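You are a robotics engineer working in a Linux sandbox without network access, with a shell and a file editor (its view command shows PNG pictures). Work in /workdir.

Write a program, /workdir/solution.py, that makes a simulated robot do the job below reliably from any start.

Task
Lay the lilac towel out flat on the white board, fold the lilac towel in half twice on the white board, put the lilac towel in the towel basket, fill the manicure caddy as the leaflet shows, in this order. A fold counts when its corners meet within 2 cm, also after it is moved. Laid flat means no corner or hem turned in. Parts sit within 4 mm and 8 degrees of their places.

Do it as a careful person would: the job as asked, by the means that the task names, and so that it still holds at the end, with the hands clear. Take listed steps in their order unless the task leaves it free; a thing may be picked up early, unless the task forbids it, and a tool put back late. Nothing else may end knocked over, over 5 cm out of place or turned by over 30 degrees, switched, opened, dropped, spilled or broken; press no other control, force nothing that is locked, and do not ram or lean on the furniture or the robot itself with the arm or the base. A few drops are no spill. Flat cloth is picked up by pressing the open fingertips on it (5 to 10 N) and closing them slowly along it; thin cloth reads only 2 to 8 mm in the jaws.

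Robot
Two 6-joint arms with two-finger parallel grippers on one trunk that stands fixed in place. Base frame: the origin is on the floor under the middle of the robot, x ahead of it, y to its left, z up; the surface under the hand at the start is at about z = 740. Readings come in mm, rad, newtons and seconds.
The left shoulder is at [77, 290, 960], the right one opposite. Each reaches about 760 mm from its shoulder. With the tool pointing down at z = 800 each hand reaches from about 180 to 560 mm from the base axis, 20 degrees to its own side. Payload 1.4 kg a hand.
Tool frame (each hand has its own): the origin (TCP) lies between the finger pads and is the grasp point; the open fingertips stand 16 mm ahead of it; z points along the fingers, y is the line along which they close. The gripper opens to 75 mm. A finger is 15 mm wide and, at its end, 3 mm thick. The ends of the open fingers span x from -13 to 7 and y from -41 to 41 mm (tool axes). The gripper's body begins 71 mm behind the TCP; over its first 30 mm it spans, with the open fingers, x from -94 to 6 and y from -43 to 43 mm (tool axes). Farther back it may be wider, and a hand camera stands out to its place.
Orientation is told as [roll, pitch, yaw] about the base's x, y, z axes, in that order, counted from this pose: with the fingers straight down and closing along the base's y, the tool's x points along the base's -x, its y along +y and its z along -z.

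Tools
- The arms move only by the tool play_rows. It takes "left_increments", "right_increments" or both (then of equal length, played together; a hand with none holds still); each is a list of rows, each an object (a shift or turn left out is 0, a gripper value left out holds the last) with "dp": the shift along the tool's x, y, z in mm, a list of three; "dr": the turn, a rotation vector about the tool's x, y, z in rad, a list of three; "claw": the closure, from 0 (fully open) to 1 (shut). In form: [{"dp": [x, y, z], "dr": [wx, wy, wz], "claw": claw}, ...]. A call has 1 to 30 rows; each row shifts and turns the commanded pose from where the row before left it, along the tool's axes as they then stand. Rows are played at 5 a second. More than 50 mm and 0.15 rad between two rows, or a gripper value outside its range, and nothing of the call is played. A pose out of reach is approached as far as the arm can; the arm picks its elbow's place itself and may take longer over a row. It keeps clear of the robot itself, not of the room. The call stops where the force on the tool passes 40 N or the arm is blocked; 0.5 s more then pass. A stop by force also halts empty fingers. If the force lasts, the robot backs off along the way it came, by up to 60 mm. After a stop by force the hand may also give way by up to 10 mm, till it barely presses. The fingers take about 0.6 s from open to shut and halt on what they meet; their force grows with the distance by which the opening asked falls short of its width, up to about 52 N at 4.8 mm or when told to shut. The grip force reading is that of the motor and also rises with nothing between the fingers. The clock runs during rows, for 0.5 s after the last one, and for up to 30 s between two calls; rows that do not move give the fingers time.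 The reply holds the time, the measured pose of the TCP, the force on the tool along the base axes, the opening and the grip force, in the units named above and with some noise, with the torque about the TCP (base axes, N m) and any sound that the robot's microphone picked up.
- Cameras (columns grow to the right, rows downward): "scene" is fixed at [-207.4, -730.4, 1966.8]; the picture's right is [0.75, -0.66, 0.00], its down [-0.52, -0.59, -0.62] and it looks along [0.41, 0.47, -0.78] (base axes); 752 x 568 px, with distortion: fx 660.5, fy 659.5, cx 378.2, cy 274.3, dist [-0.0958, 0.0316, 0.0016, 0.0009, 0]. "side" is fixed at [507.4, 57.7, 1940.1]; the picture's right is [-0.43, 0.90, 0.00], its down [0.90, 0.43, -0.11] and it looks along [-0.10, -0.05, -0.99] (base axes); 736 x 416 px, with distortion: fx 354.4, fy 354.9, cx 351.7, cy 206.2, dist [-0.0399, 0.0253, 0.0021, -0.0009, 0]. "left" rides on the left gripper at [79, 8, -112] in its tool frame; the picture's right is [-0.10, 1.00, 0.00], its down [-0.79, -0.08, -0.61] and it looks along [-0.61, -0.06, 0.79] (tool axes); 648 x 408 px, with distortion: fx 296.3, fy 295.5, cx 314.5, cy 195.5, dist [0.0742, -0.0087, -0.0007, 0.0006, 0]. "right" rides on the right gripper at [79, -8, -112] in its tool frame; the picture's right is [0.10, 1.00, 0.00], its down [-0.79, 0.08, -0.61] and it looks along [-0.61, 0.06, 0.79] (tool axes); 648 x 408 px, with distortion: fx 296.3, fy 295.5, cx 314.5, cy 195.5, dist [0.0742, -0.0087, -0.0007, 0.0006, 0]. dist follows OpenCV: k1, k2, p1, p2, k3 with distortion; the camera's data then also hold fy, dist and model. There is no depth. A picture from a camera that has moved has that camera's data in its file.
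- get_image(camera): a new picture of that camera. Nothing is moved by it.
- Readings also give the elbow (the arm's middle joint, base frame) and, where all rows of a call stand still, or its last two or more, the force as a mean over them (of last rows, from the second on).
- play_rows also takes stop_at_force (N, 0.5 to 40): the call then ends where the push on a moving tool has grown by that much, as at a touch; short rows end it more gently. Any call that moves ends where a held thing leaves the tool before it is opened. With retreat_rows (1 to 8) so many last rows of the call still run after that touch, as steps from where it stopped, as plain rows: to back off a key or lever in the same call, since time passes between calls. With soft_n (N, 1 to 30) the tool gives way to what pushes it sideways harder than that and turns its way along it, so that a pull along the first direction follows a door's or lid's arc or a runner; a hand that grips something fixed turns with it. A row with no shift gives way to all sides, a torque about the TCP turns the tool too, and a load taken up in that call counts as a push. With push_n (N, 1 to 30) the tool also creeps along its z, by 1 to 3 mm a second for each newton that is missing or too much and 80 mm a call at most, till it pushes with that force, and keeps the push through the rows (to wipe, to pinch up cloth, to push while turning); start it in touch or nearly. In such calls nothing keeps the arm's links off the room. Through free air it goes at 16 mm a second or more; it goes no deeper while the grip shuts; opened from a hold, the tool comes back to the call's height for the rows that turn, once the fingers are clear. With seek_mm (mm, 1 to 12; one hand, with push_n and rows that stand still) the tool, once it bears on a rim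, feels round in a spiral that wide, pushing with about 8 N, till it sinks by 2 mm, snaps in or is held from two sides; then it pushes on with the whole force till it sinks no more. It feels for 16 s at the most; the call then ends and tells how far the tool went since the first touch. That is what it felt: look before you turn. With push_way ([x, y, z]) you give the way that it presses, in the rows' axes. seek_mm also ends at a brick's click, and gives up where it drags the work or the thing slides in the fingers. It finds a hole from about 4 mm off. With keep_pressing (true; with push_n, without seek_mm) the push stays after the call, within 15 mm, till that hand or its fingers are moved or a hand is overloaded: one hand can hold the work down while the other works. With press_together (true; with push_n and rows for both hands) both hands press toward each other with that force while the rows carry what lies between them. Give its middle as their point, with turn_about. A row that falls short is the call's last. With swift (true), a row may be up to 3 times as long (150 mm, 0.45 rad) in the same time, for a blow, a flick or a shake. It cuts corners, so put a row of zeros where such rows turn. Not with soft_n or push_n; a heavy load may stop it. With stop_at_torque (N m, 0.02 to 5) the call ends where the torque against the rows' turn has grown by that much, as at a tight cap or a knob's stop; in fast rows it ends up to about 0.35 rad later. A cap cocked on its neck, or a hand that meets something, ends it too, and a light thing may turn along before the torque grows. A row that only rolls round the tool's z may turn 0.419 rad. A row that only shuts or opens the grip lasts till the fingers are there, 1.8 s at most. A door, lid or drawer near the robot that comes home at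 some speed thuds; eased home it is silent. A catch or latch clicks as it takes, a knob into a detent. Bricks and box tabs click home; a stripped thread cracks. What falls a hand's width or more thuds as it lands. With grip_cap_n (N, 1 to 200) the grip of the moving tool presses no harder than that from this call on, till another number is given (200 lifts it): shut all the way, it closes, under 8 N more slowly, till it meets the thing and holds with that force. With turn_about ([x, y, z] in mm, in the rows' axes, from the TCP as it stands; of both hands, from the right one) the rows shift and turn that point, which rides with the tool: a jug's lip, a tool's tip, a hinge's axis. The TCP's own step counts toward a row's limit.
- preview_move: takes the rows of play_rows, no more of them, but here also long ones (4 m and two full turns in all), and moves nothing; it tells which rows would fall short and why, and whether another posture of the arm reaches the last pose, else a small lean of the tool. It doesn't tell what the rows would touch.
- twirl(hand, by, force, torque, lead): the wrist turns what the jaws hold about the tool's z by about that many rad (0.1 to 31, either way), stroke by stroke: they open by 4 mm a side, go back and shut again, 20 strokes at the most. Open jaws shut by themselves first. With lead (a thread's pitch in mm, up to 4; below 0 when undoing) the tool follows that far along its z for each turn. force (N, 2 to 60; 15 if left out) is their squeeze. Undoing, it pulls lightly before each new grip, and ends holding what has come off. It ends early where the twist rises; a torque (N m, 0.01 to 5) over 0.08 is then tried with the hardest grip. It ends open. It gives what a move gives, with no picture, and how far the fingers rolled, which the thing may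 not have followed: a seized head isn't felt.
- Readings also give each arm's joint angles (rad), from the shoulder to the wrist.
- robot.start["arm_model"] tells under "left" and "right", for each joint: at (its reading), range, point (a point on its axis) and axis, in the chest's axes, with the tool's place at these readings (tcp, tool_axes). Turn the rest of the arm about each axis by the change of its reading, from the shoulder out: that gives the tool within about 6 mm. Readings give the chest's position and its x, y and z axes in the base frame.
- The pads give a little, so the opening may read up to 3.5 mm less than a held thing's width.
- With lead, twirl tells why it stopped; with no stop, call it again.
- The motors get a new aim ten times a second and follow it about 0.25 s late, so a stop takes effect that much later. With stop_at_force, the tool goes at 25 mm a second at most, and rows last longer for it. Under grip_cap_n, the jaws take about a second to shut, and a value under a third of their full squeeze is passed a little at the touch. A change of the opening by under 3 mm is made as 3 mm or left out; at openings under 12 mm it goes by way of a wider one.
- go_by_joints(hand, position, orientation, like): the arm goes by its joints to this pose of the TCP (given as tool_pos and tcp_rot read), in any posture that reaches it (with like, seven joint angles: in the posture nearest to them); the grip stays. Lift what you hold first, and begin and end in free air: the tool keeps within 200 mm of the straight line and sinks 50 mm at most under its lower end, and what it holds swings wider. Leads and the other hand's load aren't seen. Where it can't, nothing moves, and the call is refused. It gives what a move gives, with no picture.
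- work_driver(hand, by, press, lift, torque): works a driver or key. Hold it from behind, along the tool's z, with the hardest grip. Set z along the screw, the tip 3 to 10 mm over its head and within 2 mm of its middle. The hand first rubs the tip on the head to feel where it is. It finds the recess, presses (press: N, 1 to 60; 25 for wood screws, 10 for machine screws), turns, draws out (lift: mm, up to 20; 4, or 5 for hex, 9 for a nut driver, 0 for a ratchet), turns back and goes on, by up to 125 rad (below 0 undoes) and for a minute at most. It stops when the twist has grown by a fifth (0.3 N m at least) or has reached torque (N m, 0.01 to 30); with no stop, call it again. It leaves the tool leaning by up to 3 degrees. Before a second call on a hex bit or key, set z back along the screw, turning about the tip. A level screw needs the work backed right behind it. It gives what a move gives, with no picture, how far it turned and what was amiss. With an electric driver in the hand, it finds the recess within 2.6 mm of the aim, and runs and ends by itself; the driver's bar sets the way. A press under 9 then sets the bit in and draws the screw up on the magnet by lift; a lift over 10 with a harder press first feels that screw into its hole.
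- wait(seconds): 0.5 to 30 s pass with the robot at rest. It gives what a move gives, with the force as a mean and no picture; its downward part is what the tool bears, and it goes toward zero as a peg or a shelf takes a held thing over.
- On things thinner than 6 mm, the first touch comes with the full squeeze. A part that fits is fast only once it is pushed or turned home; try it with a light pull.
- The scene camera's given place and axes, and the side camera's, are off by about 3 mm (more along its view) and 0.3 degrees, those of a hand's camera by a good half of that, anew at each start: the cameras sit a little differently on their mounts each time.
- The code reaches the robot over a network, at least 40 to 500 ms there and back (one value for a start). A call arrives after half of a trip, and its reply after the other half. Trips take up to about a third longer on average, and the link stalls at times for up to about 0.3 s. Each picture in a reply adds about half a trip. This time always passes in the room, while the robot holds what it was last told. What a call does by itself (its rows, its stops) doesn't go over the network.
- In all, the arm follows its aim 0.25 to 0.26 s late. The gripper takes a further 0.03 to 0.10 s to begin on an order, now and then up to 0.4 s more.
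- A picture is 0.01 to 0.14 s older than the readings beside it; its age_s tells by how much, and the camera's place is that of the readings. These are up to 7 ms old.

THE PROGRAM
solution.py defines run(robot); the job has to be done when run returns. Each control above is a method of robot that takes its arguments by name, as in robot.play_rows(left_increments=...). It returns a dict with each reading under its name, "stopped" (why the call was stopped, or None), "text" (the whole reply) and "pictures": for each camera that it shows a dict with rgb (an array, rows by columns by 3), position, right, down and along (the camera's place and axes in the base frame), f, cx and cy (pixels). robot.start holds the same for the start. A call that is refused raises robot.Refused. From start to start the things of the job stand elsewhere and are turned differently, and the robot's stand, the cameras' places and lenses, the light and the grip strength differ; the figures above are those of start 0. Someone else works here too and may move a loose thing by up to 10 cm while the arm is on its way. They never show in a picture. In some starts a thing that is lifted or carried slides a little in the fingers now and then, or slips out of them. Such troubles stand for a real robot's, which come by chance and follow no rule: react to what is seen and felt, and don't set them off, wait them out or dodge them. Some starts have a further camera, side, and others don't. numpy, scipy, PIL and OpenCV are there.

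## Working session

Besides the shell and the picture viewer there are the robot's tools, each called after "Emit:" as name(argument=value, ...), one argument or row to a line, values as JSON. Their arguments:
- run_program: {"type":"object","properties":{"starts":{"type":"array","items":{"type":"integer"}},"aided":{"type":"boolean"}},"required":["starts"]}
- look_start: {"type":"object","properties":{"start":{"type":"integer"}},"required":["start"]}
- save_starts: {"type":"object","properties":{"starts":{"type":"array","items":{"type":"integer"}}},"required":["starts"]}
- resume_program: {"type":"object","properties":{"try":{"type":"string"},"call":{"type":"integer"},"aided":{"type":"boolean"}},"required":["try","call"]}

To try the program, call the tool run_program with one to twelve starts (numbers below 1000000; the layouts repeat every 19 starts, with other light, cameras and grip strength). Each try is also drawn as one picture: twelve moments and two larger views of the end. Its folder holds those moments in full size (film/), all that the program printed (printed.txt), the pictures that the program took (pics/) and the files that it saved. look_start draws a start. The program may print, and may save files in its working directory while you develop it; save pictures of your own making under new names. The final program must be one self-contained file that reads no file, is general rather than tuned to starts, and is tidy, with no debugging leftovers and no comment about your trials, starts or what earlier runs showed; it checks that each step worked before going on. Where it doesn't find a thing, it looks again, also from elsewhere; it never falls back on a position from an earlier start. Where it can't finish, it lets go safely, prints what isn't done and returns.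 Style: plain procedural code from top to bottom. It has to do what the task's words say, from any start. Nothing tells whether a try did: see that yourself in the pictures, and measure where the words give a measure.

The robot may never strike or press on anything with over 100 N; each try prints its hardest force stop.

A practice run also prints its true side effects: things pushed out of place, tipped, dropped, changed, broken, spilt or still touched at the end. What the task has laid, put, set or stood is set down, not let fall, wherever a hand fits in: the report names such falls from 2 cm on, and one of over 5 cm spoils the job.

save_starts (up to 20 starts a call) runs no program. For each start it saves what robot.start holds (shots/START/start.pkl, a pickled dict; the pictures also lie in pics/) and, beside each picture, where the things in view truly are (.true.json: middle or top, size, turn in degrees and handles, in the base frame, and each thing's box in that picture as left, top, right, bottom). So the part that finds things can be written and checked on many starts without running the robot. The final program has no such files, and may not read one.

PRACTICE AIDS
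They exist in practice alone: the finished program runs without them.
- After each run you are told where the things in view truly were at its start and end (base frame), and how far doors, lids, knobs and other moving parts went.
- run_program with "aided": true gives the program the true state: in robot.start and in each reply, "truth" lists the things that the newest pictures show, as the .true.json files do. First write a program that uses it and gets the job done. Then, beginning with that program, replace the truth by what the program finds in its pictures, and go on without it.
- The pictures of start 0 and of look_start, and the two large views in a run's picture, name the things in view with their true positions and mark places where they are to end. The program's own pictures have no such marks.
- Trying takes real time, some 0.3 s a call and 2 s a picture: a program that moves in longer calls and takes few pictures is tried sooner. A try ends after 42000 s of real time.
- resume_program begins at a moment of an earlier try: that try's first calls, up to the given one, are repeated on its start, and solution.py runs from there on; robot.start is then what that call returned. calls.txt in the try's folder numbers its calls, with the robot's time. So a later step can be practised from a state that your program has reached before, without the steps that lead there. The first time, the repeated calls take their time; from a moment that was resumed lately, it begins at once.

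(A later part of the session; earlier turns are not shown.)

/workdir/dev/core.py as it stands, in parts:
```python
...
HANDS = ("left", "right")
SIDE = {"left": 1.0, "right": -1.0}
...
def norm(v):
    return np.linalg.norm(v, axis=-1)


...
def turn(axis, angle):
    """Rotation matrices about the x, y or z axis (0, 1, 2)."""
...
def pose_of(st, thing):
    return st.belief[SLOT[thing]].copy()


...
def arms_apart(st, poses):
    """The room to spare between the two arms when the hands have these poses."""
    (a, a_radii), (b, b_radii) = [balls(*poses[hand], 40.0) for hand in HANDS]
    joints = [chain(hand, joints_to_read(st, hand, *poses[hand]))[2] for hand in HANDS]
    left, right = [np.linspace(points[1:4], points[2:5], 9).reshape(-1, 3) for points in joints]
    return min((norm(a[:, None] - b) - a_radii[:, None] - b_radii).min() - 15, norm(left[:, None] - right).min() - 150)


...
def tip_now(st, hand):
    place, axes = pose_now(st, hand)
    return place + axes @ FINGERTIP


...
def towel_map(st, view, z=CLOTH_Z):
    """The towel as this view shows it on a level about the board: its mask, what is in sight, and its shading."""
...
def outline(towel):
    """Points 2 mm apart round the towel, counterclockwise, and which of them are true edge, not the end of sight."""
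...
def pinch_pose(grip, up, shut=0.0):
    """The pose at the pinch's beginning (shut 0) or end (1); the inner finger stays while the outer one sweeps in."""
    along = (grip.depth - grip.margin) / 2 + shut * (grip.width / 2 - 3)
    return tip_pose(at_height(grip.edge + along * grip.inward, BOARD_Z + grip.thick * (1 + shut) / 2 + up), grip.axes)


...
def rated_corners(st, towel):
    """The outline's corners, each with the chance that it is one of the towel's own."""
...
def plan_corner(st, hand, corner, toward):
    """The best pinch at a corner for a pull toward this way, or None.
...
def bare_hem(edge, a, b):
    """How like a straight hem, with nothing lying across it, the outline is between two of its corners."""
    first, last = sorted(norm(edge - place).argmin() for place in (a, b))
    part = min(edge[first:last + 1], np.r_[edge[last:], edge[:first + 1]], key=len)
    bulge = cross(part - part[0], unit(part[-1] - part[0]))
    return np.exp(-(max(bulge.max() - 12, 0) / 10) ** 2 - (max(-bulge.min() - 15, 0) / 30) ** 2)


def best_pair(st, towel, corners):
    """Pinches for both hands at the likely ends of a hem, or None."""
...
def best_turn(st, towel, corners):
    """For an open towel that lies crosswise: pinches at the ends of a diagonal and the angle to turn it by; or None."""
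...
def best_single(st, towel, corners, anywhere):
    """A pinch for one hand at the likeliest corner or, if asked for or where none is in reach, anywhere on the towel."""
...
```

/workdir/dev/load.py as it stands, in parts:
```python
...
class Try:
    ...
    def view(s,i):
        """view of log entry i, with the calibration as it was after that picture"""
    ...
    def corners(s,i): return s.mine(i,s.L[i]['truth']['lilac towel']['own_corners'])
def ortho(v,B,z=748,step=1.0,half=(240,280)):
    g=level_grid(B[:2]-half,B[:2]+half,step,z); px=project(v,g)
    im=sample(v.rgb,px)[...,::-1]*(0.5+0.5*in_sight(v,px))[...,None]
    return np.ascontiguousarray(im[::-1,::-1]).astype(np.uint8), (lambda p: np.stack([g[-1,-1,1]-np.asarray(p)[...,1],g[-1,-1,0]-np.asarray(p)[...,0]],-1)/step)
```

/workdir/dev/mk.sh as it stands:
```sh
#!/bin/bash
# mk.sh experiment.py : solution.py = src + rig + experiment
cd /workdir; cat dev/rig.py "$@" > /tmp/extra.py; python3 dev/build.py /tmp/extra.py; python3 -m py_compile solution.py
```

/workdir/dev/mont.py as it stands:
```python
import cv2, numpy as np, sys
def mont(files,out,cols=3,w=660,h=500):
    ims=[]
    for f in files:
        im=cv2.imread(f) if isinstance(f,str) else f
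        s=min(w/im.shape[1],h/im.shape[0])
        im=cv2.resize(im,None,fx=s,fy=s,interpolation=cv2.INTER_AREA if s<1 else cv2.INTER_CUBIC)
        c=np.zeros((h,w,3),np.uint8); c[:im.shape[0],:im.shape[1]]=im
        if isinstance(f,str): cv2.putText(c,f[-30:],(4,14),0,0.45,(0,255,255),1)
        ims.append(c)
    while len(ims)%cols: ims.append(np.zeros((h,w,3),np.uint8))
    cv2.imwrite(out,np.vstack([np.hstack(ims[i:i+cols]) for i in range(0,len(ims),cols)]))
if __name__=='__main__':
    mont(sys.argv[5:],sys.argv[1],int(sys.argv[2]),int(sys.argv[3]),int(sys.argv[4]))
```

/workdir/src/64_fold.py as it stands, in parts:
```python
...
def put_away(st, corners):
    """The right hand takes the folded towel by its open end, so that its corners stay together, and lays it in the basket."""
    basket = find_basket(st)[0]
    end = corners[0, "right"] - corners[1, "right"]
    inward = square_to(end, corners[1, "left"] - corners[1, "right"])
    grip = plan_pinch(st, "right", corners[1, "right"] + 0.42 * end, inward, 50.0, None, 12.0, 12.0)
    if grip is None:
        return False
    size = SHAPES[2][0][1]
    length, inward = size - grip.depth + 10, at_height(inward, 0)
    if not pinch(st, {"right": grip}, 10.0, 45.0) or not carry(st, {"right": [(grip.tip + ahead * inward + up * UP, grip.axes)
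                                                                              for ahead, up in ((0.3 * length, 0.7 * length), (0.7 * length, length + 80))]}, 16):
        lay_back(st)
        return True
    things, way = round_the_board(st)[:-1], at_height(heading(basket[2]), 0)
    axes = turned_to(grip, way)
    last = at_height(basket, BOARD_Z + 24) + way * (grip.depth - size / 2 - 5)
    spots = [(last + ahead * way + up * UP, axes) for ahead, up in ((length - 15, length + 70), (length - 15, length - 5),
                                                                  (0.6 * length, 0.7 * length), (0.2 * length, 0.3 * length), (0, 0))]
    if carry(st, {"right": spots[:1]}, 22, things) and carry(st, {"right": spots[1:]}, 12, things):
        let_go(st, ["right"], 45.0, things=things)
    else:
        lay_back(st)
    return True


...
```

```bash
cd /workdir; cat dev/rig.py dev/e7.py dev/fake.py dev/load.py dev/states.py
```

```text
# ======== experiment rig (development only)
import os, pickle, time, copy, traceback
np.set_printoptions(precision=1, suppress=True, linewidth=200)
RUN = int(os.path.basename(os.getcwd()).split('_')[0]) if os.path.basename(os.getcwd())[0].isdigit() else int(os.environ.get('RUN', 0))
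START = int(os.getcwd().split('_start')[-1].split('_')[0]) if '_start' in os.getcwd() else 0


class Logged:
    def __init__(self, robot):
        self.robot, self.start, self.Refused, self.log, self.st, self.truth, self.tag = robot, robot.start, robot.Refused, [], None, robot.start.get('truth'), ''
        self.known = {}
        self.t0 = time.time()
        self.note(robot.start)

    def note(self, r):
        for t in r.get('truth') or []:
            if 'centre' in t: self.known[t['name']] = t

    def __getattr__(self, name):
        def call(**kw):
            r = getattr(self.robot, name)(**kw)
            self.note(r)
            keep = {k: v for k, v in r.items() if k not in ('pictures', 'truth')}
            keep['pictures'] = {c: {k: v for k, v in p.items() if k != 'rgb'} for c, p in (r.get('pictures') or {}).items()}
            self.log.append(dict(n=len(self.log) + 1, call=name, kw=kw, tag=self.tag, r=keep, real=time.time() - self.t0, truth=dict(self.known),
                                 aim=dict(self.st.aim) if self.st else None, belief=self.st.belief.copy() if self.st else None,
                                 doubt=self.st.doubt.astype(np.float32) if self.st and name == 'get_image' else None,
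                                 seen_at=dict(self.st.seen_at) if self.st else None))
            if r.get('stopped') or 'out of reach' in r.get('text', ''):
                say("   !! call", len(self.log), self.tag, r.get('stopped'), [l for l in r['text'].split(chr(10)) if 'reach' in l])
            return r
        return call

    def save(self):
        pickle.dump(self.log, open('log.pkl', 'wb'))


def mine(st, p):
    """A true place in my frame (by the board)."""
    b = st.robot.known['white board']
    p = np.asarray(p, float)
    return placed(pose_of(st, 'board'), at_height(local_to(np.array([*b['centre'][:2], np.radians(b['yaw'] + 90)]), p), p[..., 2]))


def own_corners(st):
    return mine(st, st.robot.known['lilac towel']['own_corners'])


def tell(st, tag, hands=()):
    st.robot.tag = tag
    t = st.robot.known.get('lilac towel', {})
    s = '%s #%d t=%.0f real=%.0f open=%s' % (tag, len(st.robot.log), st.reply['t'], time.time() - st.robot.t0, t.get('lies_open'))
    for h in hands:
        p, R = pose_now(st, h)
        s += ' | %s %s w=%.1f F=%s' % (h[0], p, st.reply[h + '_grip_width'], st.reply[h + '_force'])
        if t:
            c = (own_corners(st) - p) @ R
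            k = norm(c).argmin()
            s += ' corner%d in tool %s' % (k, c[k])
    say(s)


def resumed(robot):
    """The state that an earlier try had at the call from which this one goes on."""
    import glob
    here = robot.start
    for d in sorted(glob.glob('/workdir/runs/*_start%d' % START) + glob.glob('/workdir/runs/*_start%d_*' % START), reverse=True):
        if not os.path.exists(d + '/log.pkl') or os.path.samefile(d, '.'): continue
        L = pickle.load(open(d + '/log.pkl', 'rb'))
        for i, l in enumerate(L):
            r = l['r']
            if 't' in r and abs(r['t'] - here['t']) < 0.6 and all(norm(np.subtract(r[h + '_tool_pos'], here[h + '_tool_pos'])) < 1.5 for h in HANDS):
                say('resumed from', d, l['n'], r['t'], here['t'])
                first = pickle.load(open(d + '/start.pkl', 'rb'))
                st = start_state(SimpleNamespace(start=first))
                shots = [e for e in L if e['doubt'] is not None]
                st.doubt = ([e for e in shots if e['n'] > l['n']] or shots[-1:])[0]['doubt'].astype(float)
                st.robot, st.reply, st.belief, st.aim, st.seen_at = robot, here, l['belief'].copy(), dict(l['aim']), dict(l['seen_at'])
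                robot.known = {**l['truth'], **robot.known}
                return st, first
    raise SystemExit('no such moment')


def experiment(robot, body):
    robot = Logged(robot)
    if robot.start['t'] > 0.5:
        st, first = resumed(robot)
    else:
        st, first = start_state(robot), robot.start
    robot.st = st
    pickle.dump({k: ({c: {**p, 'rgb': np.zeros(p['rgb'].shape, np.uint8)} for c, p in v.items() if c in HANDS} if k == 'pictures' else v) for k, v in first.items()}, open('start.pkl', 'wb'))
    try:
        body(st)
    except Exception:
        say(traceback.format_exc())
    finally:
        robot.save()


def say(*a):
    with open('res.txt', 'a') as f: print(*a, file=f)
print_ = print



DEPTH = [0]
def trace(name, after=None, before=None):
    """Log each call of a function of the program."""
    inner = globals()[name]
    def outer(st, *a, **k):
        n0, t0, tag = len(st.robot.log), st.reply['t'], st.robot.tag
        label = ' '.join([name] + [x if isinstance(x, str) else x.name for x in a if isinstance(x, str) or hasattr(x, 'socket')])
        st.robot.tag = label
        if before: say('  ' * DEPTH[0] + '> ' + label, before(st, *a, **k))
        DEPTH[0] += 1
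        try: r = inner(st, *a, **k)
        finally: DEPTH[0] -= 1; st.robot.tag = tag
        try: extra = after(st, r, *a, **k) if after else r
        except Exception as e: extra = 'log failed %r' % e
        if extra != 'quiet': say('  ' * DEPTH[0] + label, '#%d-%d t=%.0f+%.0f' % (n0, len(st.robot.log), t0, st.reply['t'] - t0), extra)
        if DEPTH[0] <= 1: st.robot.save()
        return r
    globals()[name] = outer


def ints(x): return np.round(x).astype(int).tolist()
def r1(x): return np.round(x, 1).tolist()
NAMES={'remover':'remover bottle','cuticle oil':'cuticle oil bottle','hand cream':'hand cream pot','base coat':'base coat bottle','red lacquer':'red lacquer bottle','plum lacquer':'plum lacquer bottle','top coat':'top coat bottle'}
def true_foot(st,b):
    t=st.robot.known[NAMES[b.name]]; return np.array([*t['centre'][:2],t['centre'][2]-b.height/2])
def true_hole(st,b):
    c=st.robot.known['manicure caddy']; return placed([*c['centre'][:2],np.radians(c['yaw'])],at_height(b.socket,CADDY_Z))
def rel(st,b): return r1(true_foot(st,b)-true_hole(st,b)), st.robot.known[NAMES[b.name]]['tilt']


def trace_bottles():
    trace('locate_board', lambda st, r, v: r1(pose_of(st, 'board')[:2] - st.robot.known['white board']['centre'][:2]))
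    trace('survey_kit', lambda st, r: (r1(pose_of(st, 'caddy')[:2] - mine(st, st.robot.known['manicure caddy']['centre'])[:2]),
          [None if b.foot is None else int(norm((b.foot - mine(st, true_foot(st, b)))[:2])) for b in st.bottles]))
    trace('take_bottle', lambda st, r, b, p, t: (r, 'hold', p.hold, 'lean %.2f tilt %.1f' % (np.arccos(-p.take[2, 2]), p.tilt), st.reply['left_grip_width'], st.reply['left_grip_force']))
    trace('look_with_bottle', lambda st, r, b, p, *a: (bool(r), 'mid', r1(held_pose(st, p)[0] + b.height / 2 * (held_pose(st, p)[1] - UP) - socket_of(st, b, CADDY_Z)), 'true', rel(st, b)))
    trace('release_bottle', lambda st, r, b, p: 'quiet', lambda st, b, p: (r1(held_pose(st, p)[0] - socket_of(st, b, CADDY_Z)), rel(st, b)))
    trace('seat_bottle', lambda st, r, b, p: (r, rel(st, b)))
    trace('stand_bottle', lambda st, r, b, *a: rel(st, b))
    trace('in_socket', lambda st, r, b, v: 'quiet' if r else (len(v), rel(st, b)))
    trace('fill_socket', lambda st, r, b: '')
    trace('fill_caddy', lambda st, r: [rel(st, b) for b in st.bottles])


def towel_truth(st): return st.robot.known.get('lilac towel', {})
def near_true(st, p):
    d = norm(own_corners(st)[:, :2] - np.asarray(p)[:2]); return '%d:%d' % (d.argmin(), d.min())
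def in_tool(st, h):
    p, R = pose_now(st, h); c = (own_corners(st) - p) @ R; k = norm(c).argmin()
    return '%s w%.1f c%d%s' % (h[0], st.reply[h + '_grip_width'], k, ints(c[k]))
def on_board(st): return [ints(at_height(local_to(pose_of(st, 'board'), c), c[2] - BOARD_Z)) for c in own_corners(st)]
def gaps(st):
    c = own_corners(st); d = norm(c[:, None, :2] - c[None, :, :2]); e = norm(c[:, None] - c[None])
    return 'pairs %s spread %d (3d %d)' % (sorted(ints(np.sort(d, 1)[:, 1])), d.max(), e.max())
def flaws(st): return {k: round(float(v), 1) for k, v in st.flaws.items() if v >= 0.9} if isinstance(getattr(st, 'flaws', 0), dict) else ''


class Late(Exception): pass


def trace_cloth(limit=1e9):
    def seen(st, r):
        return 'open %s area %.2f' % (towel_truth(st).get('lies_open'), r.area / 100300), ['%.2f@%s' % (c.like, near_true(st, c.place)) for c in towel_corners(r) if c.like > 0.1]
    inner = globals()['see_towel']
    def limited(st):
        if st.reply['t'] - st.robot.start['t'] > limit: raise Late()
        return inner(st)
    globals()['see_towel'] = limited
    trace('see_towel', seen)
    trace('shape_of', lambda st, r, towel, reached: (r and r[0], flaws(st), on_board(st)) if r or reached or towel.area > 90000 else 'quiet')
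    trace('open_up', lambda st, r, t: 'quiet')
    trace('pinch', lambda st, r, grips, *a: (r, ['%s %.2f d%d' % (in_tool(st, h), getattr(g, 'sure', 1), g.depth) for h, g in grips.items()]))
    trace('draw_out', lambda st, r, h: (r, in_tool(st, h)))
    trace('second_corner', lambda st, r, h: r and '%.2f@%s' % (r.sure, near_true(st, r.edge)))
    trace('spread_out', lambda st, r: (r, 'span %d' % norm(tip_now(st, 'left') - tip_now(st, 'right')), [in_tool(st, h) for h in HANDS]))
    trace('lay_back', lambda st, r: '')
    trace('turn_round', lambda st, r, a: ('%.2f' % a, on_board(st)))
    trace('fold_over', lambda st, r, *a: (r, [in_tool(st, h) for h in st.grips], gaps(st)))
    for name in ('fold_forward', 'fold_across', 'put_away'): trace(name, lambda st, r, c: (r, gaps(st), on_board(st)))
    trace('find_basket', lambda st, r: ('fit %.2f' % st.flaws, r1(r[0][:2] - mine(st, st.robot.known['towel basket']['centre'])[:2])))
    trace('in_basket', lambda st, r: (r, st.flaws, gaps(st), ints(own_corners(st)[:, 2])))
    trace('tend_towel', lambda st, r: 'TOWEL DONE')
trace_bottles(); trace_cloth(350)
def body(st):
    locate_board(st,[make_view(st,n,p) for n,p in st.robot.start['pictures'].items()])
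    try: tend_towel(st)
    except (Late, GiveUp) as e: say('cloth stopped', repr(e)); return
    park(st,HANDS)
    if st.reply['t']<0: fill_caddy(st); park(st,HANDS)
def run(robot): experiment(robot,body)
# kinematic stand-in robot to catch coding errors: python3 dev/fake.py START
import sys,pickle,os,json,importlib.util,numpy as np
sys.path.insert(0,'/workdir/dev')
k=int(sys.argv[1]); os.makedirs(f'/tmp/fake_start{k}',exist_ok=True); os.chdir(f'/tmp/fake_start{k}')
spec=importlib.util.spec_from_file_location('sol','/workdir/solution.py'); S=importlib.util.module_from_spec(spec); spec.loader.exec_module(S)
class Fake:
    class Refused(Exception): pass
    def __init__(s):
        s.start=pickle.load(open(f'/workdir/shots/{k}/start.pkl','rb')); T={}
        for c in ('side','scene','left','right'):
            for t in json.load(open(f'/workdir/shots/{k}/pics/000_{c}.true.json'))['things']:
                if 'centre' in t: T[t['name']]=t
        if os.environ.get('FLAT'):
            b=T['white board']['centre']; T['lilac towel'].update(lies_open=1.0,centre=[b[0],b[1],748],own_corners=[[b[0]+x,b[1]+y,748] for x,y in ((-140,180),(-140,-180),(140,-180),(140,180))])
        s.T=T; s.held=None; s.B=S.leaflet_order(); s.start['truth']=list(T.values()); s.r={a:b for a,b in s.start.items() if a!='pictures'}; s.r['stopped']=None; s.r['text']=''
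        s.start['pictures']={n:dict(p) for n,p in s.start['pictures'].items()}
        s.pose={h:S.read_pose(s.start,h) for h in S.HANDS}; s.seat={}
        for h in S.HANDS:
            v=S.raw_view(h,s.start['pictures'][h]); p,R=s.pose[h]; s.seat[h]=(R.T@(v.place-p),R.T@v.axes)
        for n,p in s.start['pictures'].items(): p['rgb']=s.render(S.raw_view(n,p))
    def play_rows(s,left_increments=None,right_increments=None,**kw):
        s.r=dict(s.r)
        for h,rows in (('left',left_increments),('right',right_increments)):
            if not rows: continue
            assert len(rows)<=30
            p,R=s.pose[h]
            for row in rows:
                assert S.norm(row.get('dp',[0,0,0]))<=50 and S.norm(row.get('dr',[0,0,0]))<=0.15,row
                p=p+R@row.get('dp',[0,0,0]); R=R@S.rot_of(row.get('dr',[0,0,0]))
                if 'claw' in row: s.r[h+'_grip_width']=s.jaws(h,p,R,75*(1-row['claw']))
                if s.held and h=='left':
                    b,off,w=s.held; f=p+R@off; s.T[S.NAMES[b.name]]['centre']=(np.r_[f[:2],max(f[2],743)]+[0,0,b.height/2]).tolist(); s.axis=R@s.ax
            s.pose[h]=(p,R); s.r[h+'_tool_pos']=p.tolist(); s.r[h+'_tcp_rot']=S.Rotation.from_matrix(R@S.tool_axes(0,0).T).as_euler('xyz').tolist(); n=len(rows)
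        s.r['t']+=n*0.2+0.7; s.r['truth']=list(s.T.values())
        return s.r
    def foot(s,b): t=s.T[S.NAMES[b.name]]; return np.array(t['centre'])-[0,0,b.height/2]
    def jaws(s,h,p,R,w):
        if h!='left': return max(2,w)
        if s.held:
            if w<=s.held[2]: return s.held[2]
            t=s.T[S.NAMES[s.held[0].name]]; t['centre'][2]=(748 if t['centre'][1]>s.T['white board']['centre'][1]+230 else 745)+s.held[0].height/2; s.held=None
        for b in s.B:
            f=s.foot(b); th=2*(b.cap if p[2]-f[2]>b.neck else b.radius)
            if S.norm((p-f)[:2])<8 and p[2]-f[2]<b.height and w<th: s.held=(b,(f-p)@R,th); s.ax=S.UP@R; return th
        return max(2,w)
    def render(s,v):
        W=np.array([220.,205,185]); col=lambda n: tuple(map(float,W*np.exp(S.TINTS[n][2]-(S.TINTS[n][0]+S.TINTS[n][1])/3+np.array([S.TINTS[n][0],0,S.TINTS[n][1]]))))
        im=np.zeros(v.rgb.shape,np.uint8); im[:]=(190,140,85)
        def poly(P,c,dense=True):
            P=np.asarray(P,float)
            if dense: P=np.concatenate([np.linspace(a,b,40) for a,b in zip(P,np.roll(P,-1,0))])
            L=(P-v.place)@v.axes; P=P[(L[:,2]>15)&(S.norm(L[:,:2])<1.48*L[:,2])]
            if len(P)>2: q=np.int32(S.project(v,P)*16); S.cv2.fillPoly(im,[q if dense else S.cv2.convexHull(q)],c,S.cv2.LINE_8,4)
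        pose=lambda t,d=0: [*t['centre'][:2],np.radians(t['yaw']+d)]
        poly(S.placed(pose(s.T['white board'],90),S.at_height(S.rectangle(S.BOARD_SIZE),745)),tuple(W))
        k=s.T['towel basket']; kp=[*k['centre'][:2],np.radians((k['yaw']+45)%90-45)]
        poly(S.placed(kp,S.at_height(S.rectangle((280,240)),784)),(70,45,30)); poly(S.placed(kp,S.at_height(S.rectangle((248,208)),745)),(170,135,90))
        im=np.where((im==(70,45,30)).all(-1,keepdims=True),im*np.random.default_rng(0).uniform(0.2,1.8,im.shape[:2]+(1,)),im).astype(np.uint8)
        poly(s.T['lilac towel'].get('shape',s.T['lilac towel']['own_corners']),(170,125,175))
        c=pose(s.T['manicure caddy']); poly(S.placed(c,S.at_height(S.rectangle(S.CADDY_SIZE),766)),col('wood'))
        for b in s.B: poly(S.placed(c,S.at_height(b.socket,766)+S.ring(32)*(b.radius+1.2)),col(b.tint),False)
        for b in sorted(s.B,key=lambda b:-S.norm((s.foot(b)-v.place)[:2])):
            f=s.foot(b); ax=s.axis if s.held and s.held[0] is b else S.UP
            for (r,lo,hi),t in zip(b.tiers,(b.tint,b.cap_tint)):
                if f[2]>746 and not s.held or (s.held and s.held[0] is not b and f[2]>746): lo=max(lo,18)
                poly(np.concatenate([f+S.ring(32)*r+z*ax for z in (lo,hi)]),tuple(0.85*x for x in col(t)) if lo<30 else col(t),False)
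        return im
    def preview_move(s,**k): return dict(text='')
    def go_by_joints(s,**k): return s.r
    def wait(s,seconds): return s.r
    def get_image(s,camera):
        P=dict(s.start['pictures'][camera])
        if camera in S.HANDS:
            p,R=s.pose[camera]; A=R@s.seat[camera][1]; P.update(position=p+R@s.seat[camera][0],right=A[:,0],down=A[:,1],along=A[:,2],rgb=P['rgb'])
        P['rgb']=s.render(S.raw_view(camera,P))
        return dict(pictures={camera:P},stopped=None,text='',truth=list(s.T.values()))
_lg=S.let_go; STAGE=[0]
def lg(st,*a,**k):
    _lg(st,*a,**k)
    if os.environ.get('FLAT'):
        F=st.robot.robot; t=F.T['lilac towel']; STAGE[0]+=1; b=F.T['white board']['centre']; x1=b[0]+max(500-b[0],-24)
        if STAGE[0]==1: t['own_corners']=[[x1-x,b[1]+y,753] for x,y in ((140,183),(140,-183),(0,-183),(0,183))]
        if STAGE[0]==2: t['own_corners']=[[x1-x,b[1]+y,762] for x,y in ((143,3),(143,-183),(0,-183),(0,3))]
        if STAGE[0]==3: k=F.T['towel basket']['centre']; t['own_corners']=[[k[0]+x,k[1]+y,762] for x,y in S.rectangle((186,143))]
S.let_go=lg
_ss=S.start_state
def ss(r):
    st=_ss(r)
    if os.environ.get('NOBOARD') and hasattr(r,'known'):
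        b=r.known['white board']; S.set_pose(st,'board',[*b['centre'][:2],np.radians(b['yaw']+90)],10)
    return st
S.start_state=ss
if os.path.exists('res.txt'): os.remove('res.txt')
S.run(Fake())
# rebuild views from a try's log
import sys,pickle,glob,json,os; sys.path.insert(0,'/workdir/dev')
from core import *
from mont import mont
np.set_printoptions(precision=1,suppress=True,linewidth=200)
class Try:
    def __init__(s,d):
        s.d=d; s.L=pickle.load(open(d+'/log.pkl','rb')); k=int(d.rstrip('/').split('_start')[-1]); s.k=k
        pics={c:s.picture('%s/pics/000_%s.png'%(d,c)) for c in ('left','right','scene','side') if os.path.exists('%s/pics/000_%s.png'%(d,c))}
        if os.path.exists(d+'/start.pkl'): start=pickle.load(open(d+'/start.pkl','rb'))
        else: start=pickle.load(open(f'/workdir/shots/{k}/start.pkl','rb'))
        s.start=start; s.st=start_state(SimpleNamespace(start=start))
        files=sorted(glob.glob(d+'/pics/*.png'),key=lambda f:int(os.path.basename(f).split('_')[0])); files=[f for f in files if not os.path.basename(f).startswith('000')]
        s.shots=[i for i,l in enumerate(s.L) if l['call']=='get_image']
        s.file=dict(zip(s.shots,files))
    def picture(s,f):
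        p=json.load(open(f[:-4]+'.json')); p['rgb']=cv2.imread(f)[:,:,::-1].copy(); return p
    def view(s,i):
        """view of log entry i, with the calibration as it was after that picture"""
        l=s.L[i]; st=s.st; nxt=s.L[min(i+1,len(s.L)-1)]
        st.reply=[e['r'] for e in s.L[:i] if 't' in e['r']][-1] if any('t' in e['r'] for e in s.L[:i]) else s.start
        st.belief=nxt['belief'].copy(); st.seen_at=dict(nxt['seen_at']); st.doubt=l['doubt'].astype(float); st.aim=dict(l['aim'])
        c=l['kw']['camera']; p=dict(l['r']['pictures'][c]); p['rgb']=cv2.imread(s.file[i])[:,:,::-1].copy()
        v=make_view(st,c,p)
        if i==len(s.L)-1 and c in HANDS: v=register(st,v,'board',board_edges,(28,12,5,3),40) or v
        return v
    def mine(s,i,p):
        b=s.L[i]['truth']['white board']; p=np.asarray(p,float)
        return placed(pose_of(s.st,'board'),at_height(local_to(np.array([*b['centre'][:2],np.radians(b['yaw']+90)]),p),p[...,2]))
    def corners(s,i): return s.mine(i,s.L[i]['truth']['lilac towel']['own_corners'])
def ortho(v,B,z=748,step=1.0,half=(240,280)):
    g=level_grid(B[:2]-half,B[:2]+half,step,z); px=project(v,g)
    im=sample(v.rgb,px)[...,::-1]*(0.5+0.5*in_sight(v,px))[...,None]
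    return np.ascontiguousarray(im[::-1,::-1]).astype(np.uint8), (lambda p: np.stack([g[-1,-1,1]-np.asarray(p)[...,1],g[-1,-1,0]-np.asarray(p)[...,0]],-1)/step)
from load import *
# states.py RUN N [starts...] : the towel at each survey
run=sys.argv[1]; ims=[]; n=int(sys.argv[2]); only=[int(a) for a in sys.argv[3:]]
for d in sorted(glob.glob(f'/workdir/runs/{run}_start*'),key=lambda d:int(d.split('start')[-1])):
    T=Try(d); row=[]
    if only and T.k not in only: continue
    for i in T.shots:
        l=T.L[i]
        if l['kw']['camera'] in HANDS and l['tag'].startswith('see_towel') and not (i+1<len(T.L) and T.L[i+1]['tag'].startswith('see_towel')):
            v=T.view(i); im,to=ortho(v,pose_of(T.st,'board'),step=2.0)
            for m,p in enumerate(T.corners(i)): u=tuple(np.int32(to(p))); cv2.circle(im,u,2,(0,200,0),1); cv2.putText(im,str(m),u,0,0.5,(0,100,0),2)
            cv2.putText(im,'%d #%d'%(T.k,i+1),(3,14),0,0.5,(0,0,200),1); row.append(im)
    ims+=(row+[np.zeros((10,10,3),np.uint8)]*n)[:n]
mont(ims,'/workdir/v/m1.png',n,250,214)
```

```bash
cd /workdir; sed -i 's/axes = turned_to(grip, way)/axes = turned(grip, grip.inward, way)/' src/64_fold.py; grep -n "turned_to\|hands_apart" src/* dev/rig.py; sh dev/mk.sh dev/e7.py; python3 dev/build.py; python3 -m pyflakes solution.py 2>/dev/null | head; time (RUN=14 FLAT=1 python3 dev/fake.py 3; cat /tmp/fake_start3/res.txt | cut -c1-220); time (RUN=14 python3 dev/fake.py 5; cat /tmp/fake_start5/res.txt | cut -c1-200 | head -50)
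```

```text
locate_board #0-0 t=0+0 [-1.6, -0.0]
  see_towel #0-3 t=0+5 ('open 1.0 area 0.99', ['1.00@1:2', '1.00@2:2', '0.95@3:4', '1.00@0:2'])
  shape_of #3-3 t=5+0 (0, {}, [[-140, 180, 3], [-140, -180, 3], [140, -180, 3], [140, 180, 3]])
    pinch #3-12 t=5+16 (True, ['l w2.0 c0[21, -20, 25] 1.00 d36', 'r w2.0 c1[-10, -13, 33] 1.00 d36'])
    fold_over #12-20 t=21+11 (True, ['l w2.0 c0[33, -79, 24]', 'r w2.0 c1[-7, -79, 27]'], 'pairs [280, 280, 280, 280] spread 456 (3d 456)')
  fold_forward #3-22 t=5+31 (True, 'pairs [140, 140, 140, 140] spread 391 (3d 391)', [[-164, 183, 8], [-164, -183, 8], [-24, -183, 8], [-24, 183, 8]])
  see_towel #22-25 t=36+9 ('open 1.0 area 0.51', ['1.00@1:4', '0.98@2:3', '1.00@3:2', '1.00@0:3'])
  shape_of #25-25 t=46+0 (1, {'off': 0.9}, [[-164, 183, 8], [-164, -183, 8], [-24, -183, 8], [-24, 183, 8]])
    pinch #25-34 t=46+17 (True, ['l w2.0 c0[68, 35, 3] 1.00 d55'])
    fold_over #34-40 t=63+11 (True, ['l w2.0 c1[78, -118, 51]'], 'pairs [140, 140, 140, 140] spread 391 (3d 391)')
  fold_across #25-42 t=46+33 (True, 'pairs [143, 143, 143, 143] spread 234 (3d 234)', [[-167, 3, 17], [-167, -183, 17], [-24, -183, 17], [-24, 3, 17]])
  see_towel #42-45 t=79+7 ('open 1.0 area 0.28', ['1.00@1:8', '1.00@2:8', '0.96@3:12', '1.00@0:10'])
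  shape_of #45-45 t=86+0 (2, {'off': 0.9}, [[-167, 3, 17], [-167, -183, 17], [-24, -183, 17], [-24, 3, 17]])
    find_basket #45-47 t=86+2 ('fit 0.98', [-0.9, 2.1])
    pinch #47-55 t=88+16 (True, ['r w2.0 c1[65, -36, 1] 1.00 d50'])
  put_away #45-60 t=86+37 (True, 'pairs [143, 143, 143, 143] spread 234 (3d 234)', [[45, -294, 17], [-141, -294, 17], [-141, -438, 17], [45, -437, 17]])
    find_basket #60-62 t=122+3 ('fit 1.00', [-0.8, 0.1])
  in_basket #60-62 t=122+3 (np.True_, (array([142.9, 183. ]), array([95.7, 76.7])), 'pairs [143, 143, 143, 143] spread 234 (3d 234)', [762, 762, 762, 762])
tend_towel #0-62 t=0+125 TOWEL DONE
locate_board #0-0 t=0+0 [-0.9, -0.2]
  see_towel #0-3 t=0+6 ('open 0.31 area 0.15', ['0.57@1:1', '0.18@2:1', '0.30@3:2', '0.65@0:1'])
    pinch #3-12 t=6+19 (True, ['l w2.0 c0[11, -24, 17] 0.65 d45'])
    draw_out left #12-15 t=24+16 (True, 'l w2.0 c3[103, 86, 55]')
    second_corner right #15-17 t=41+3 0.67@1:1
    pinch #17-25 t=44+15 (True, ['r w2.0 c1[2, -24, 20] 0.67 d45'])
    spread_out #25-38 t=59+33 (True, 'span 428', ['l w2.0 c3[-125, 16, 38]', 'r w2.0 c2[-157, 47, 52]'])
  see_towel #40-43 t=97+7 ('open 0.31 area 0.15', ['0.64@1:1', '0.18@2:2', '0.25@3:2', '0.62@0:2'])
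    pinch #43-52 t=104+19 (True, ['l w2.0 c0[11, -24, 18] 0.62 d45'])
    draw_out left #52-55 t=122+16 (True, 'l w2.0 c3[103, 86, 55]')
    second_corner right #55-57 t=139+4 0.55@1:0
    pinch #57-65 t=143+16 (True, ['r w2.0 c1[2, -25, 20] 0.55 d45'])
    spread_out #65-78 t=158+33 (True, 'span 429', ['l w2.0 c3[-125, 23, 34]', 'r w2.0 c2[-157, 47, 52]'])
  see_towel #80-83 t=195+7 ('open 0.31 area 0.15', ['0.61@1:1', '0.21@2:3', '0.22@3:2', '0.53@0:2'])
    pinch #83-92 t=203+19 (True, ['l w2.0 c0[12, -24, 17] 0.53 d45'])
    draw_out left #92-95 t=222+16 (True, 'l w2.0 c3[103, 86, 55]')
    second_corner right #95-97 t=238+4 0.73@1:2
    pinch #97-105 t=242+16 (True, ['r w2.0 c1[3, -25, 20] 0.73 d45'])
    spread_out #105-118 t=257+33 (True, 'span 427', ['l w2.0 c3[-124, 16, 38]', 'r w2.0 c2[-157, 47, 52]'])
  see_towel #120-123 t=294+7 ('open 0.31 area 0.15', ['0.67@1:1', '0.20@2:4', '0.20@3:3', '0.53@0:2'])
    pinch #123-132 t=301+18 (True, ['l w2.0 c1[-22, -42, 23] 0.67 d45'])
    draw_out left #132-135 t=319+18 (True, 'l w2.0 c3[106, 88, 37]')
    second_corner right #135-137 t=337+2 0.68@1:1
    pinch #137-145 t=339+14 (True, ['r w2.0 c1[2, -23, 20] 0.68 d45'])
    spread_out #145-159 t=353+38 (True, 'span 412', ['l w2.0 c3[117, -19, -8]', 'r w2.0 c2[-157, 47, 52]'])
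cloth stopped Late()
real	0m3.893s
user	0m3.913s
sys	0m0.160s

real	0m4.669s
user	0m4.823s
sys	0m0.112s
```

```bash
cd /workdir/dev; cat > t36.py <<'EOF'
from load import *
# choices of open_up on each survey of a run
run=sys.argv[1]; n=int(sys.argv[2]); only=[int(a) for a in sys.argv[3:]]; ims=[]
for d in sorted(glob.glob(f'/workdir/runs/{run}_start*'),key=lambda d:int(d.split('start')[-1])):
    T=Try(d); row=[]
    if only and T.k not in only: continue
    for i in T.shots:
        l=T.L[i]
        if l['kw']['camera'] in HANDS and l['tag'].startswith('see_towel') and not (i+1<len(T.L) and T.L[i+1]['tag'].startswith('see_towel')):
            v=T.view(i); st=T.st; st.hints=[]; st.rounds=1; st.grips={}
            tw=towel_map(st,v); cs=rated_corners(st,tw)
            g,a=best_turn(st,tw,cs) or (best_pair(st,tw,cs),None)
            if g is None: g=best_single(st,tw,cs,False)
            im,to=ortho(v,pose_of(T.st,'board'),step=2.0)
            for m,p in enumerate(T.corners(i)): u=tuple(np.int32(to(p))); cv2.circle(im,u,2,(0,200,0),1); cv2.putText(im,str(m),u,0,0.5,(0,100,0),2)
            for h,p in g.items():
                cv2.line(im,tuple(np.int32(to(p.edge))),tuple(np.int32(to(p.edge+p.inward*p.depth))),(0,0,255) if h=='left' else (255,0,0),3)
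            cv2.putText(im,'%d #%d %s'%(T.k,i+1,'' if a is None else '%.1f'%a),(3,14),0,0.5,(0,0,200),1); row.append(im)
    ims+=(row[1:]+[np.zeros((10,10,3),np.uint8)]*n)[:n]
mont(ims,'/workdir/v/m1.png',n*2,190,163)
EOF
python3 t36.py 013 4
```

```text
(no output)
```

View /workdir/v/m1.png

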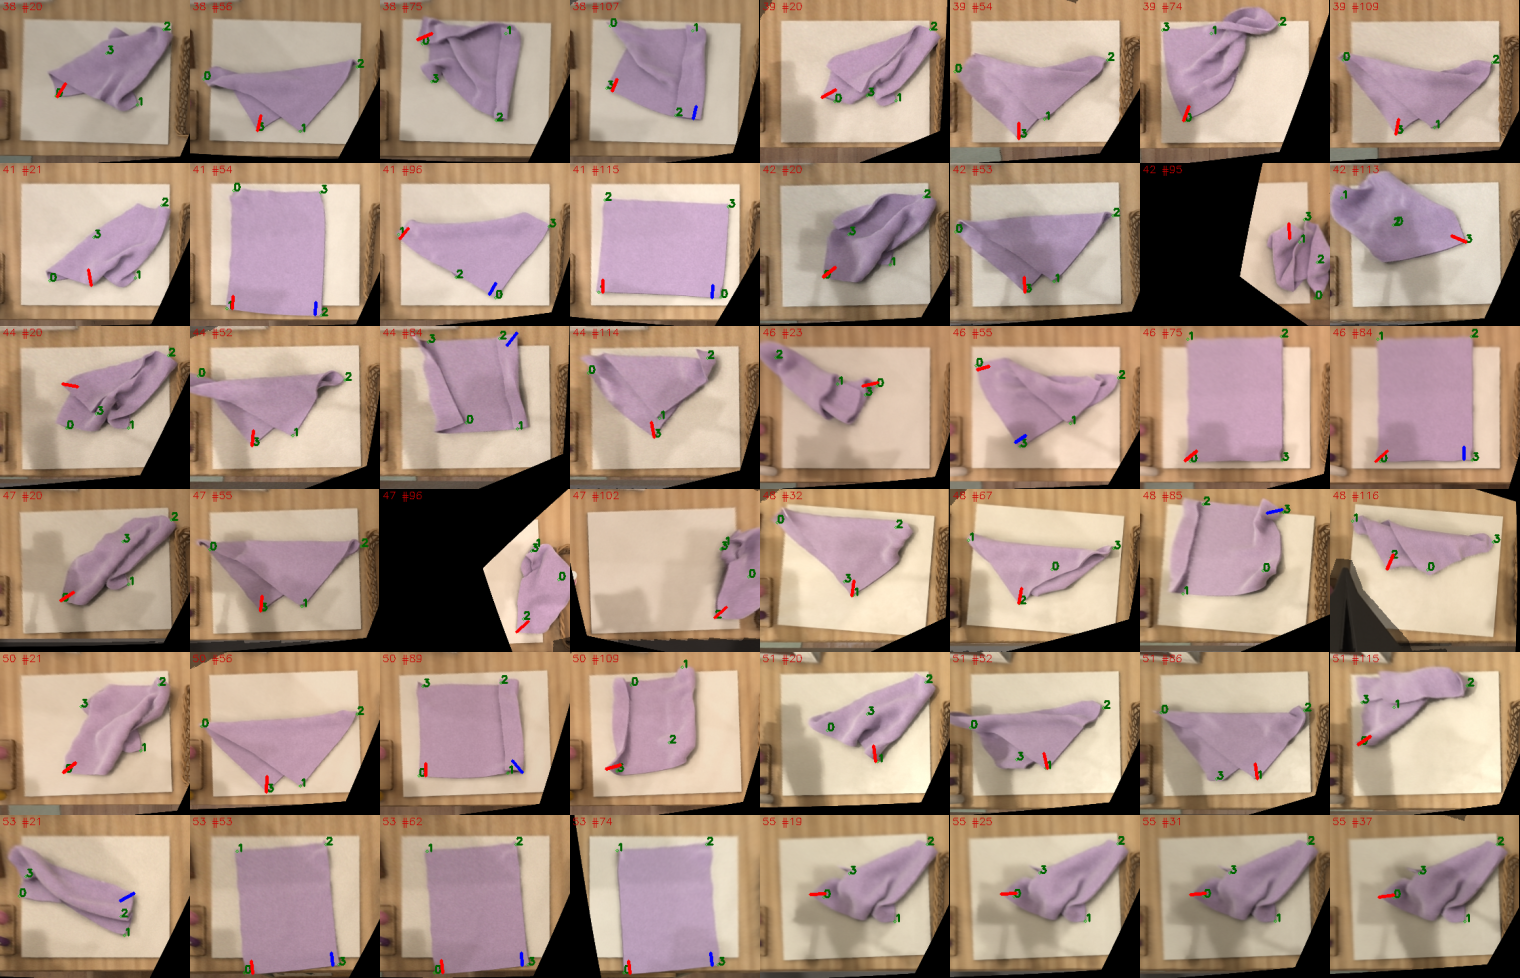

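```bash
cd /workdir/dev; python3 - <<'EOF'
import re
s=open('t36.py').read()
s=s.replace("tw=towel_map(st,v);","""prev=[e for e in T.L[max(0,i-8):i] if e['tag'].startswith('spread_out') and 't' in e['r']]
            if prev:
                keep=st.reply; st.reply=prev[-1]['r']; board=pose_of(st,'board')
                span=norm(tip_now(st,'left')-tip_now(st,'right'))
                sure, beyond = (0.85, (0, 28)) if span > 365 else (0.55, (20, 20))
                st.hints = [(tip_now(st, hand)[:2] + turn(2, board[2])[:2, :2] @ (beyond[0], SIDE[hand] * beyond[1]), sure) for hand in HANDS]
                st.reply=keep
            tw=towel_map(st,v);""")
open('t36.py','w').write(s)
EOF
python3 t36.py 013 4
cat > t37.py <<'EOF'
from load import *
for k,n in ((46,75),(53,53),(41,54)):
    T=Try(f'/workdir/runs/013_start{k}'); i=n-1
    v=T.view(i); st=T.st; st.hints=[]; st.rounds=1; st.grips={}
    tw=towel_map(st,v); cs=rated_corners(st,tw)
    print(k,pose_of(st,'board'),tw.area/100300,[(c.place,round(c.like,2)) for c in cs])
    for a in cs:
        for b in cs:
            if norm(a.place-b.place)>415:
                way=b.place-a.place
                g=[plan_corner(st,'left',a,way),plan_corner(st,'right',b,-way)]
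                print('  ',a.place,b.place,[x and round(x.cost,2) for x in g])
EOF
python3 t37.py
```

```text
46 [482.7  88.7   0. ] 1.0151944167497506 [(array([327.9, -47.7]), np.float64(0.2)), (array([690.3, -56. ]), np.float64(0.46)), (array([676.1, 231.8]), np.float64(0.56)), (array([323.5, 234.3]), np.float64(0.3))]
   [327.9 -47.7] [676.1 231.8] [np.float64(0.2), None]
   [690.3 -56. ] [323.5 234.3] [None, np.float64(0.6)]
   [676.1 231.8] [327.9 -47.7] [None, np.float64(0.2)]
   [323.5 234.3] [690.3 -56. ] [np.float64(0.2), None]
53 [526.5   5.1   0. ] 1.000518444666002 [(array([ 322.8, -157.3]), np.float64(0.74)), (array([ 684.1, -117.3]), np.float64(0.7)), (array([663. , 152.4]), np.float64(0.48)), (array([295.1, 118.4]), np.float64(0.35))]
   [ 322.8 -157.3] [663.  152.4] [np.float64(0.27), None]
   [ 684.1 -117.3] [295.1 118.4] [None, np.float64(0.2)]
   [663.  152.4] [ 322.8 -157.3] [None, np.float64(0.2)]
   [295.1 118.4] [ 684.1 -117.3] [np.float64(0.2), None]
41 [526.  -81.5  -0. ] 0.9913060817547358 [(array([ 315.2, -192. ]), np.float64(0.89)), (array([ 678.9, -185.9]), np.float64(0.4)), (array([669.5,  78.9]), np.float64(0.11)), (array([335.7,  91.2]), np.float64(0.93))]
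   [ 315.2 -192. ] [669.5  78.9] [np.float64(0.4), None]
   [ 678.9 -185.9] [335.7  91.2] [None, np.float64(0.2)]
   [669.5  78.9] [ 315.2 -192. ] [None, np.float64(0.2)]
   [335.7  91.2] [ 678.9 -185.9] [np.float64(0.2), None]
```

View /workdir/v/m1.png

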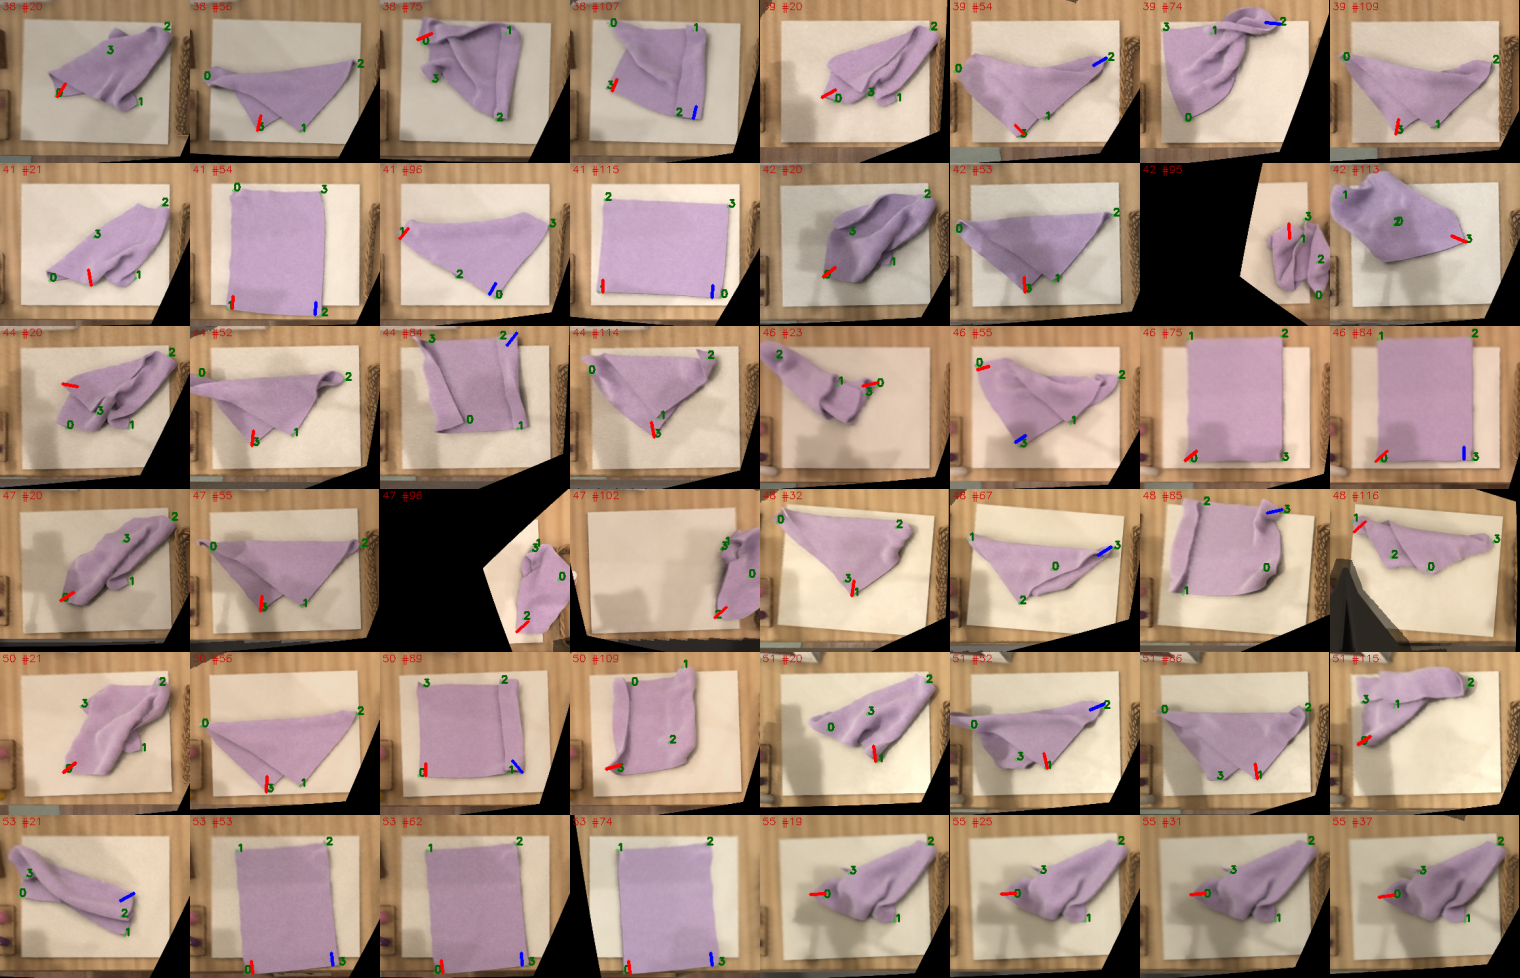

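```bash
cd /workdir/dev; cat > t38.py <<'EOF'
from load import *
for k,n in ((38,56),(39,109),(42,53),(44,52),(47,55),(50,56),(51,86),(48,32)):
    T=Try(f'/workdir/runs/013_start{k}'); i=n-1
    v=T.view(i); st=T.st; st.hints=[]; st.rounds=1; st.grips={}
    prev=[e for e in T.L[max(0,i-8):i] if e['tag'].startswith('spread_out') and 't' in e['r']]
    keep=st.reply; st.reply=prev[-1]['r']; board=pose_of(st,'board')
    span=norm(tip_now(st,'left')-tip_now(st,'right'))
    sure, beyond = (0.85, (0, 28)) if span > 365 else (0.55, (20, 20))
    st.hints = [(tip_now(st, hand)[:2] + turn(2, board[2])[:2, :2] @ (beyond[0], SIDE[hand] * beyond[1]), sure) for hand in HANDS]
    st.reply=keep
    tw=towel_map(st,v); cs=rated_corners(st,tw); edge=outline(tw)[0]
    print(k,'span %d'%span,[h[0].round() for h in st.hints],[(c.place.round(),round(float(c.like),2),round(float(c.sure),2),round(float(c.opening),1)) for c in cs])
    for a in cs:
        for b in cs:
            way=b.place-a.place
            if 190<norm(way)<390 and way[1]<0 and bare_hem(edge,a.place,b.place)>0.05:
                g=[plan_corner(st,'left',a,way),plan_corner(st,'right',b,-way)]
                print('  ',a.place.round(),b.place.round(),'%d bare %.2f'%(norm(way),bare_hem(edge,a.place,b.place)),[x and round(float(x.cost),2) for x in g], None not in g and int(arms_apart(st,{h:pinch_pose(x,20) for h,x in zip(HANDS,g)})))
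EOF
python3 t38.py
```

```text
38 span 399 [array([481., 159.]), array([ 508., -296.])] [(array([ 543., -278.]), 0.03, 0.85, 0.7), (array([531., 143.]), 0.14, 0.14, 1.9), (array([489., 182.]), 0.08, 0.85, 1.2), (array([337.,  11.]), 0.71, 0.71, 1.6), (array([ 333., -118.]), 0.65, 0.65, 1.7)]
   [489. 182.] [337.  11.] 229 bare 0.68 [None, 0.0] False
   [ 333. -118.] [ 543. -278.] 263 bare 0.99 [0.05, None] False
39 span 391 [array([446., 214.]), array([ 451., -233.])] [(array([267., -55.]), 0.27, 0.27, 1.8), (array([ 465., -229.]), 0.22, 0.85, 1.4), (array([485., 234.]), 0.05, 0.05, 1.0), (array([250.,  58.]), 0.63, 0.63, 1.5)]
   [267. -55.] [ 465. -229.] 263 bare 0.50 [0.2, 0.3] 45
   [485. 234.] [250.  58.] 292 bare 1.00 [None, 0.15] False
42 span 374 [array([441., 295.]), array([ 453., -135.])] [(array([275.,  50.]), 0.15, 0.15, 1.9), (array([ 479., -125.]), 0.01, 0.85, 0.7), (array([453., 337.]), 0.04, 0.04, 1.6), (array([241., 139.]), 0.45, 0.45, 1.6)]
   [275.  50.] [ 479. -125.] 269 bare 1.00 [0.2, None] False
   [453. 337.] [241. 139.] 290 bare 0.10 [None, 0.2] False
44 span 406 [array([431., 218.]), array([ 453., -244.])] [(array([282., -52.]), 0.38, 0.38, 1.7), (array([ 446., -199.]), 0.0, 0.05, 0.8), (array([ 477., -175.]), 0.01, 0.01, 2.1), (array([452., 301.]), 0.03, 0.04, 1.1), (array([252.,  71.]), 0.65, 0.65, 1.6)]
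   [282. -52.] [ 446. -199.] 220 bare 0.55 [0.0, 0.5] -14
   [452. 301.] [252.  71.] 305 bare 0.87 [None, 0.1] False
47 span 414 [array([430., 263.]), array([ 448., -208.])] [(array([258., -23.]), 0.41, 0.41, 1.7), (array([ 450., -189.]), 0.01, 0.85, 0.9), (array([452., 287.]), 0.0, 0.85, 0.2), (array([244., 101.]), 0.68, 0.68, 1.7)]
   [258. -23.] [ 450. -189.] 254 bare 0.92 [0.05, None] False
   [452. 287.] [244. 101.] 279 bare 1.00 [None, 0.15] False
50 span 400 [array([477., 186.]), array([ 519., -268.])] [(array([ 322., -102.]), 0.47, 0.47, 1.8), (array([ 539., -267.]), 0.18, 0.85, 1.2), (array([507., 197.]), 0.06, 0.85, 0.9), (array([303.,  -1.]), 0.81, 0.81, 1.6)]
   [ 322. -102.] [ 539. -267.] 272 bare 1.00 [0.0, None] False
   [507. 197.] [303.  -1.] 283 bare 1.00 [None, 0.0] False
51 span 407 [array([420., 218.]), array([ 454., -244.])] [(array([261., -78.]), 0.36, 0.36, 1.8), (array([ 485., -208.]), 0.03, 0.03, 1.3), (array([461., 217.]), 0.04, 0.05, 0.8), (array([255.,  62.]), 0.16, 0.16, 2.0)]
   [461. 217.] [255.  62.] 258 bare 1.00 [None, 0.2] False
48 span 326 [array([541., 125.]), array([ 504., -239.])] [(array([304., -51.]), 0.55, 0.55, 1.8), (array([ 496., -233.]), 0.14, 0.55, 1.7), (array([561., 154.]), 0.03, 0.03, 2.1), (array([533., 189.]), 0.05, 0.05, 1.4)]
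   [533. 189.] [304. -51.] 331 bare 1.00 [None, 0.0] False
```

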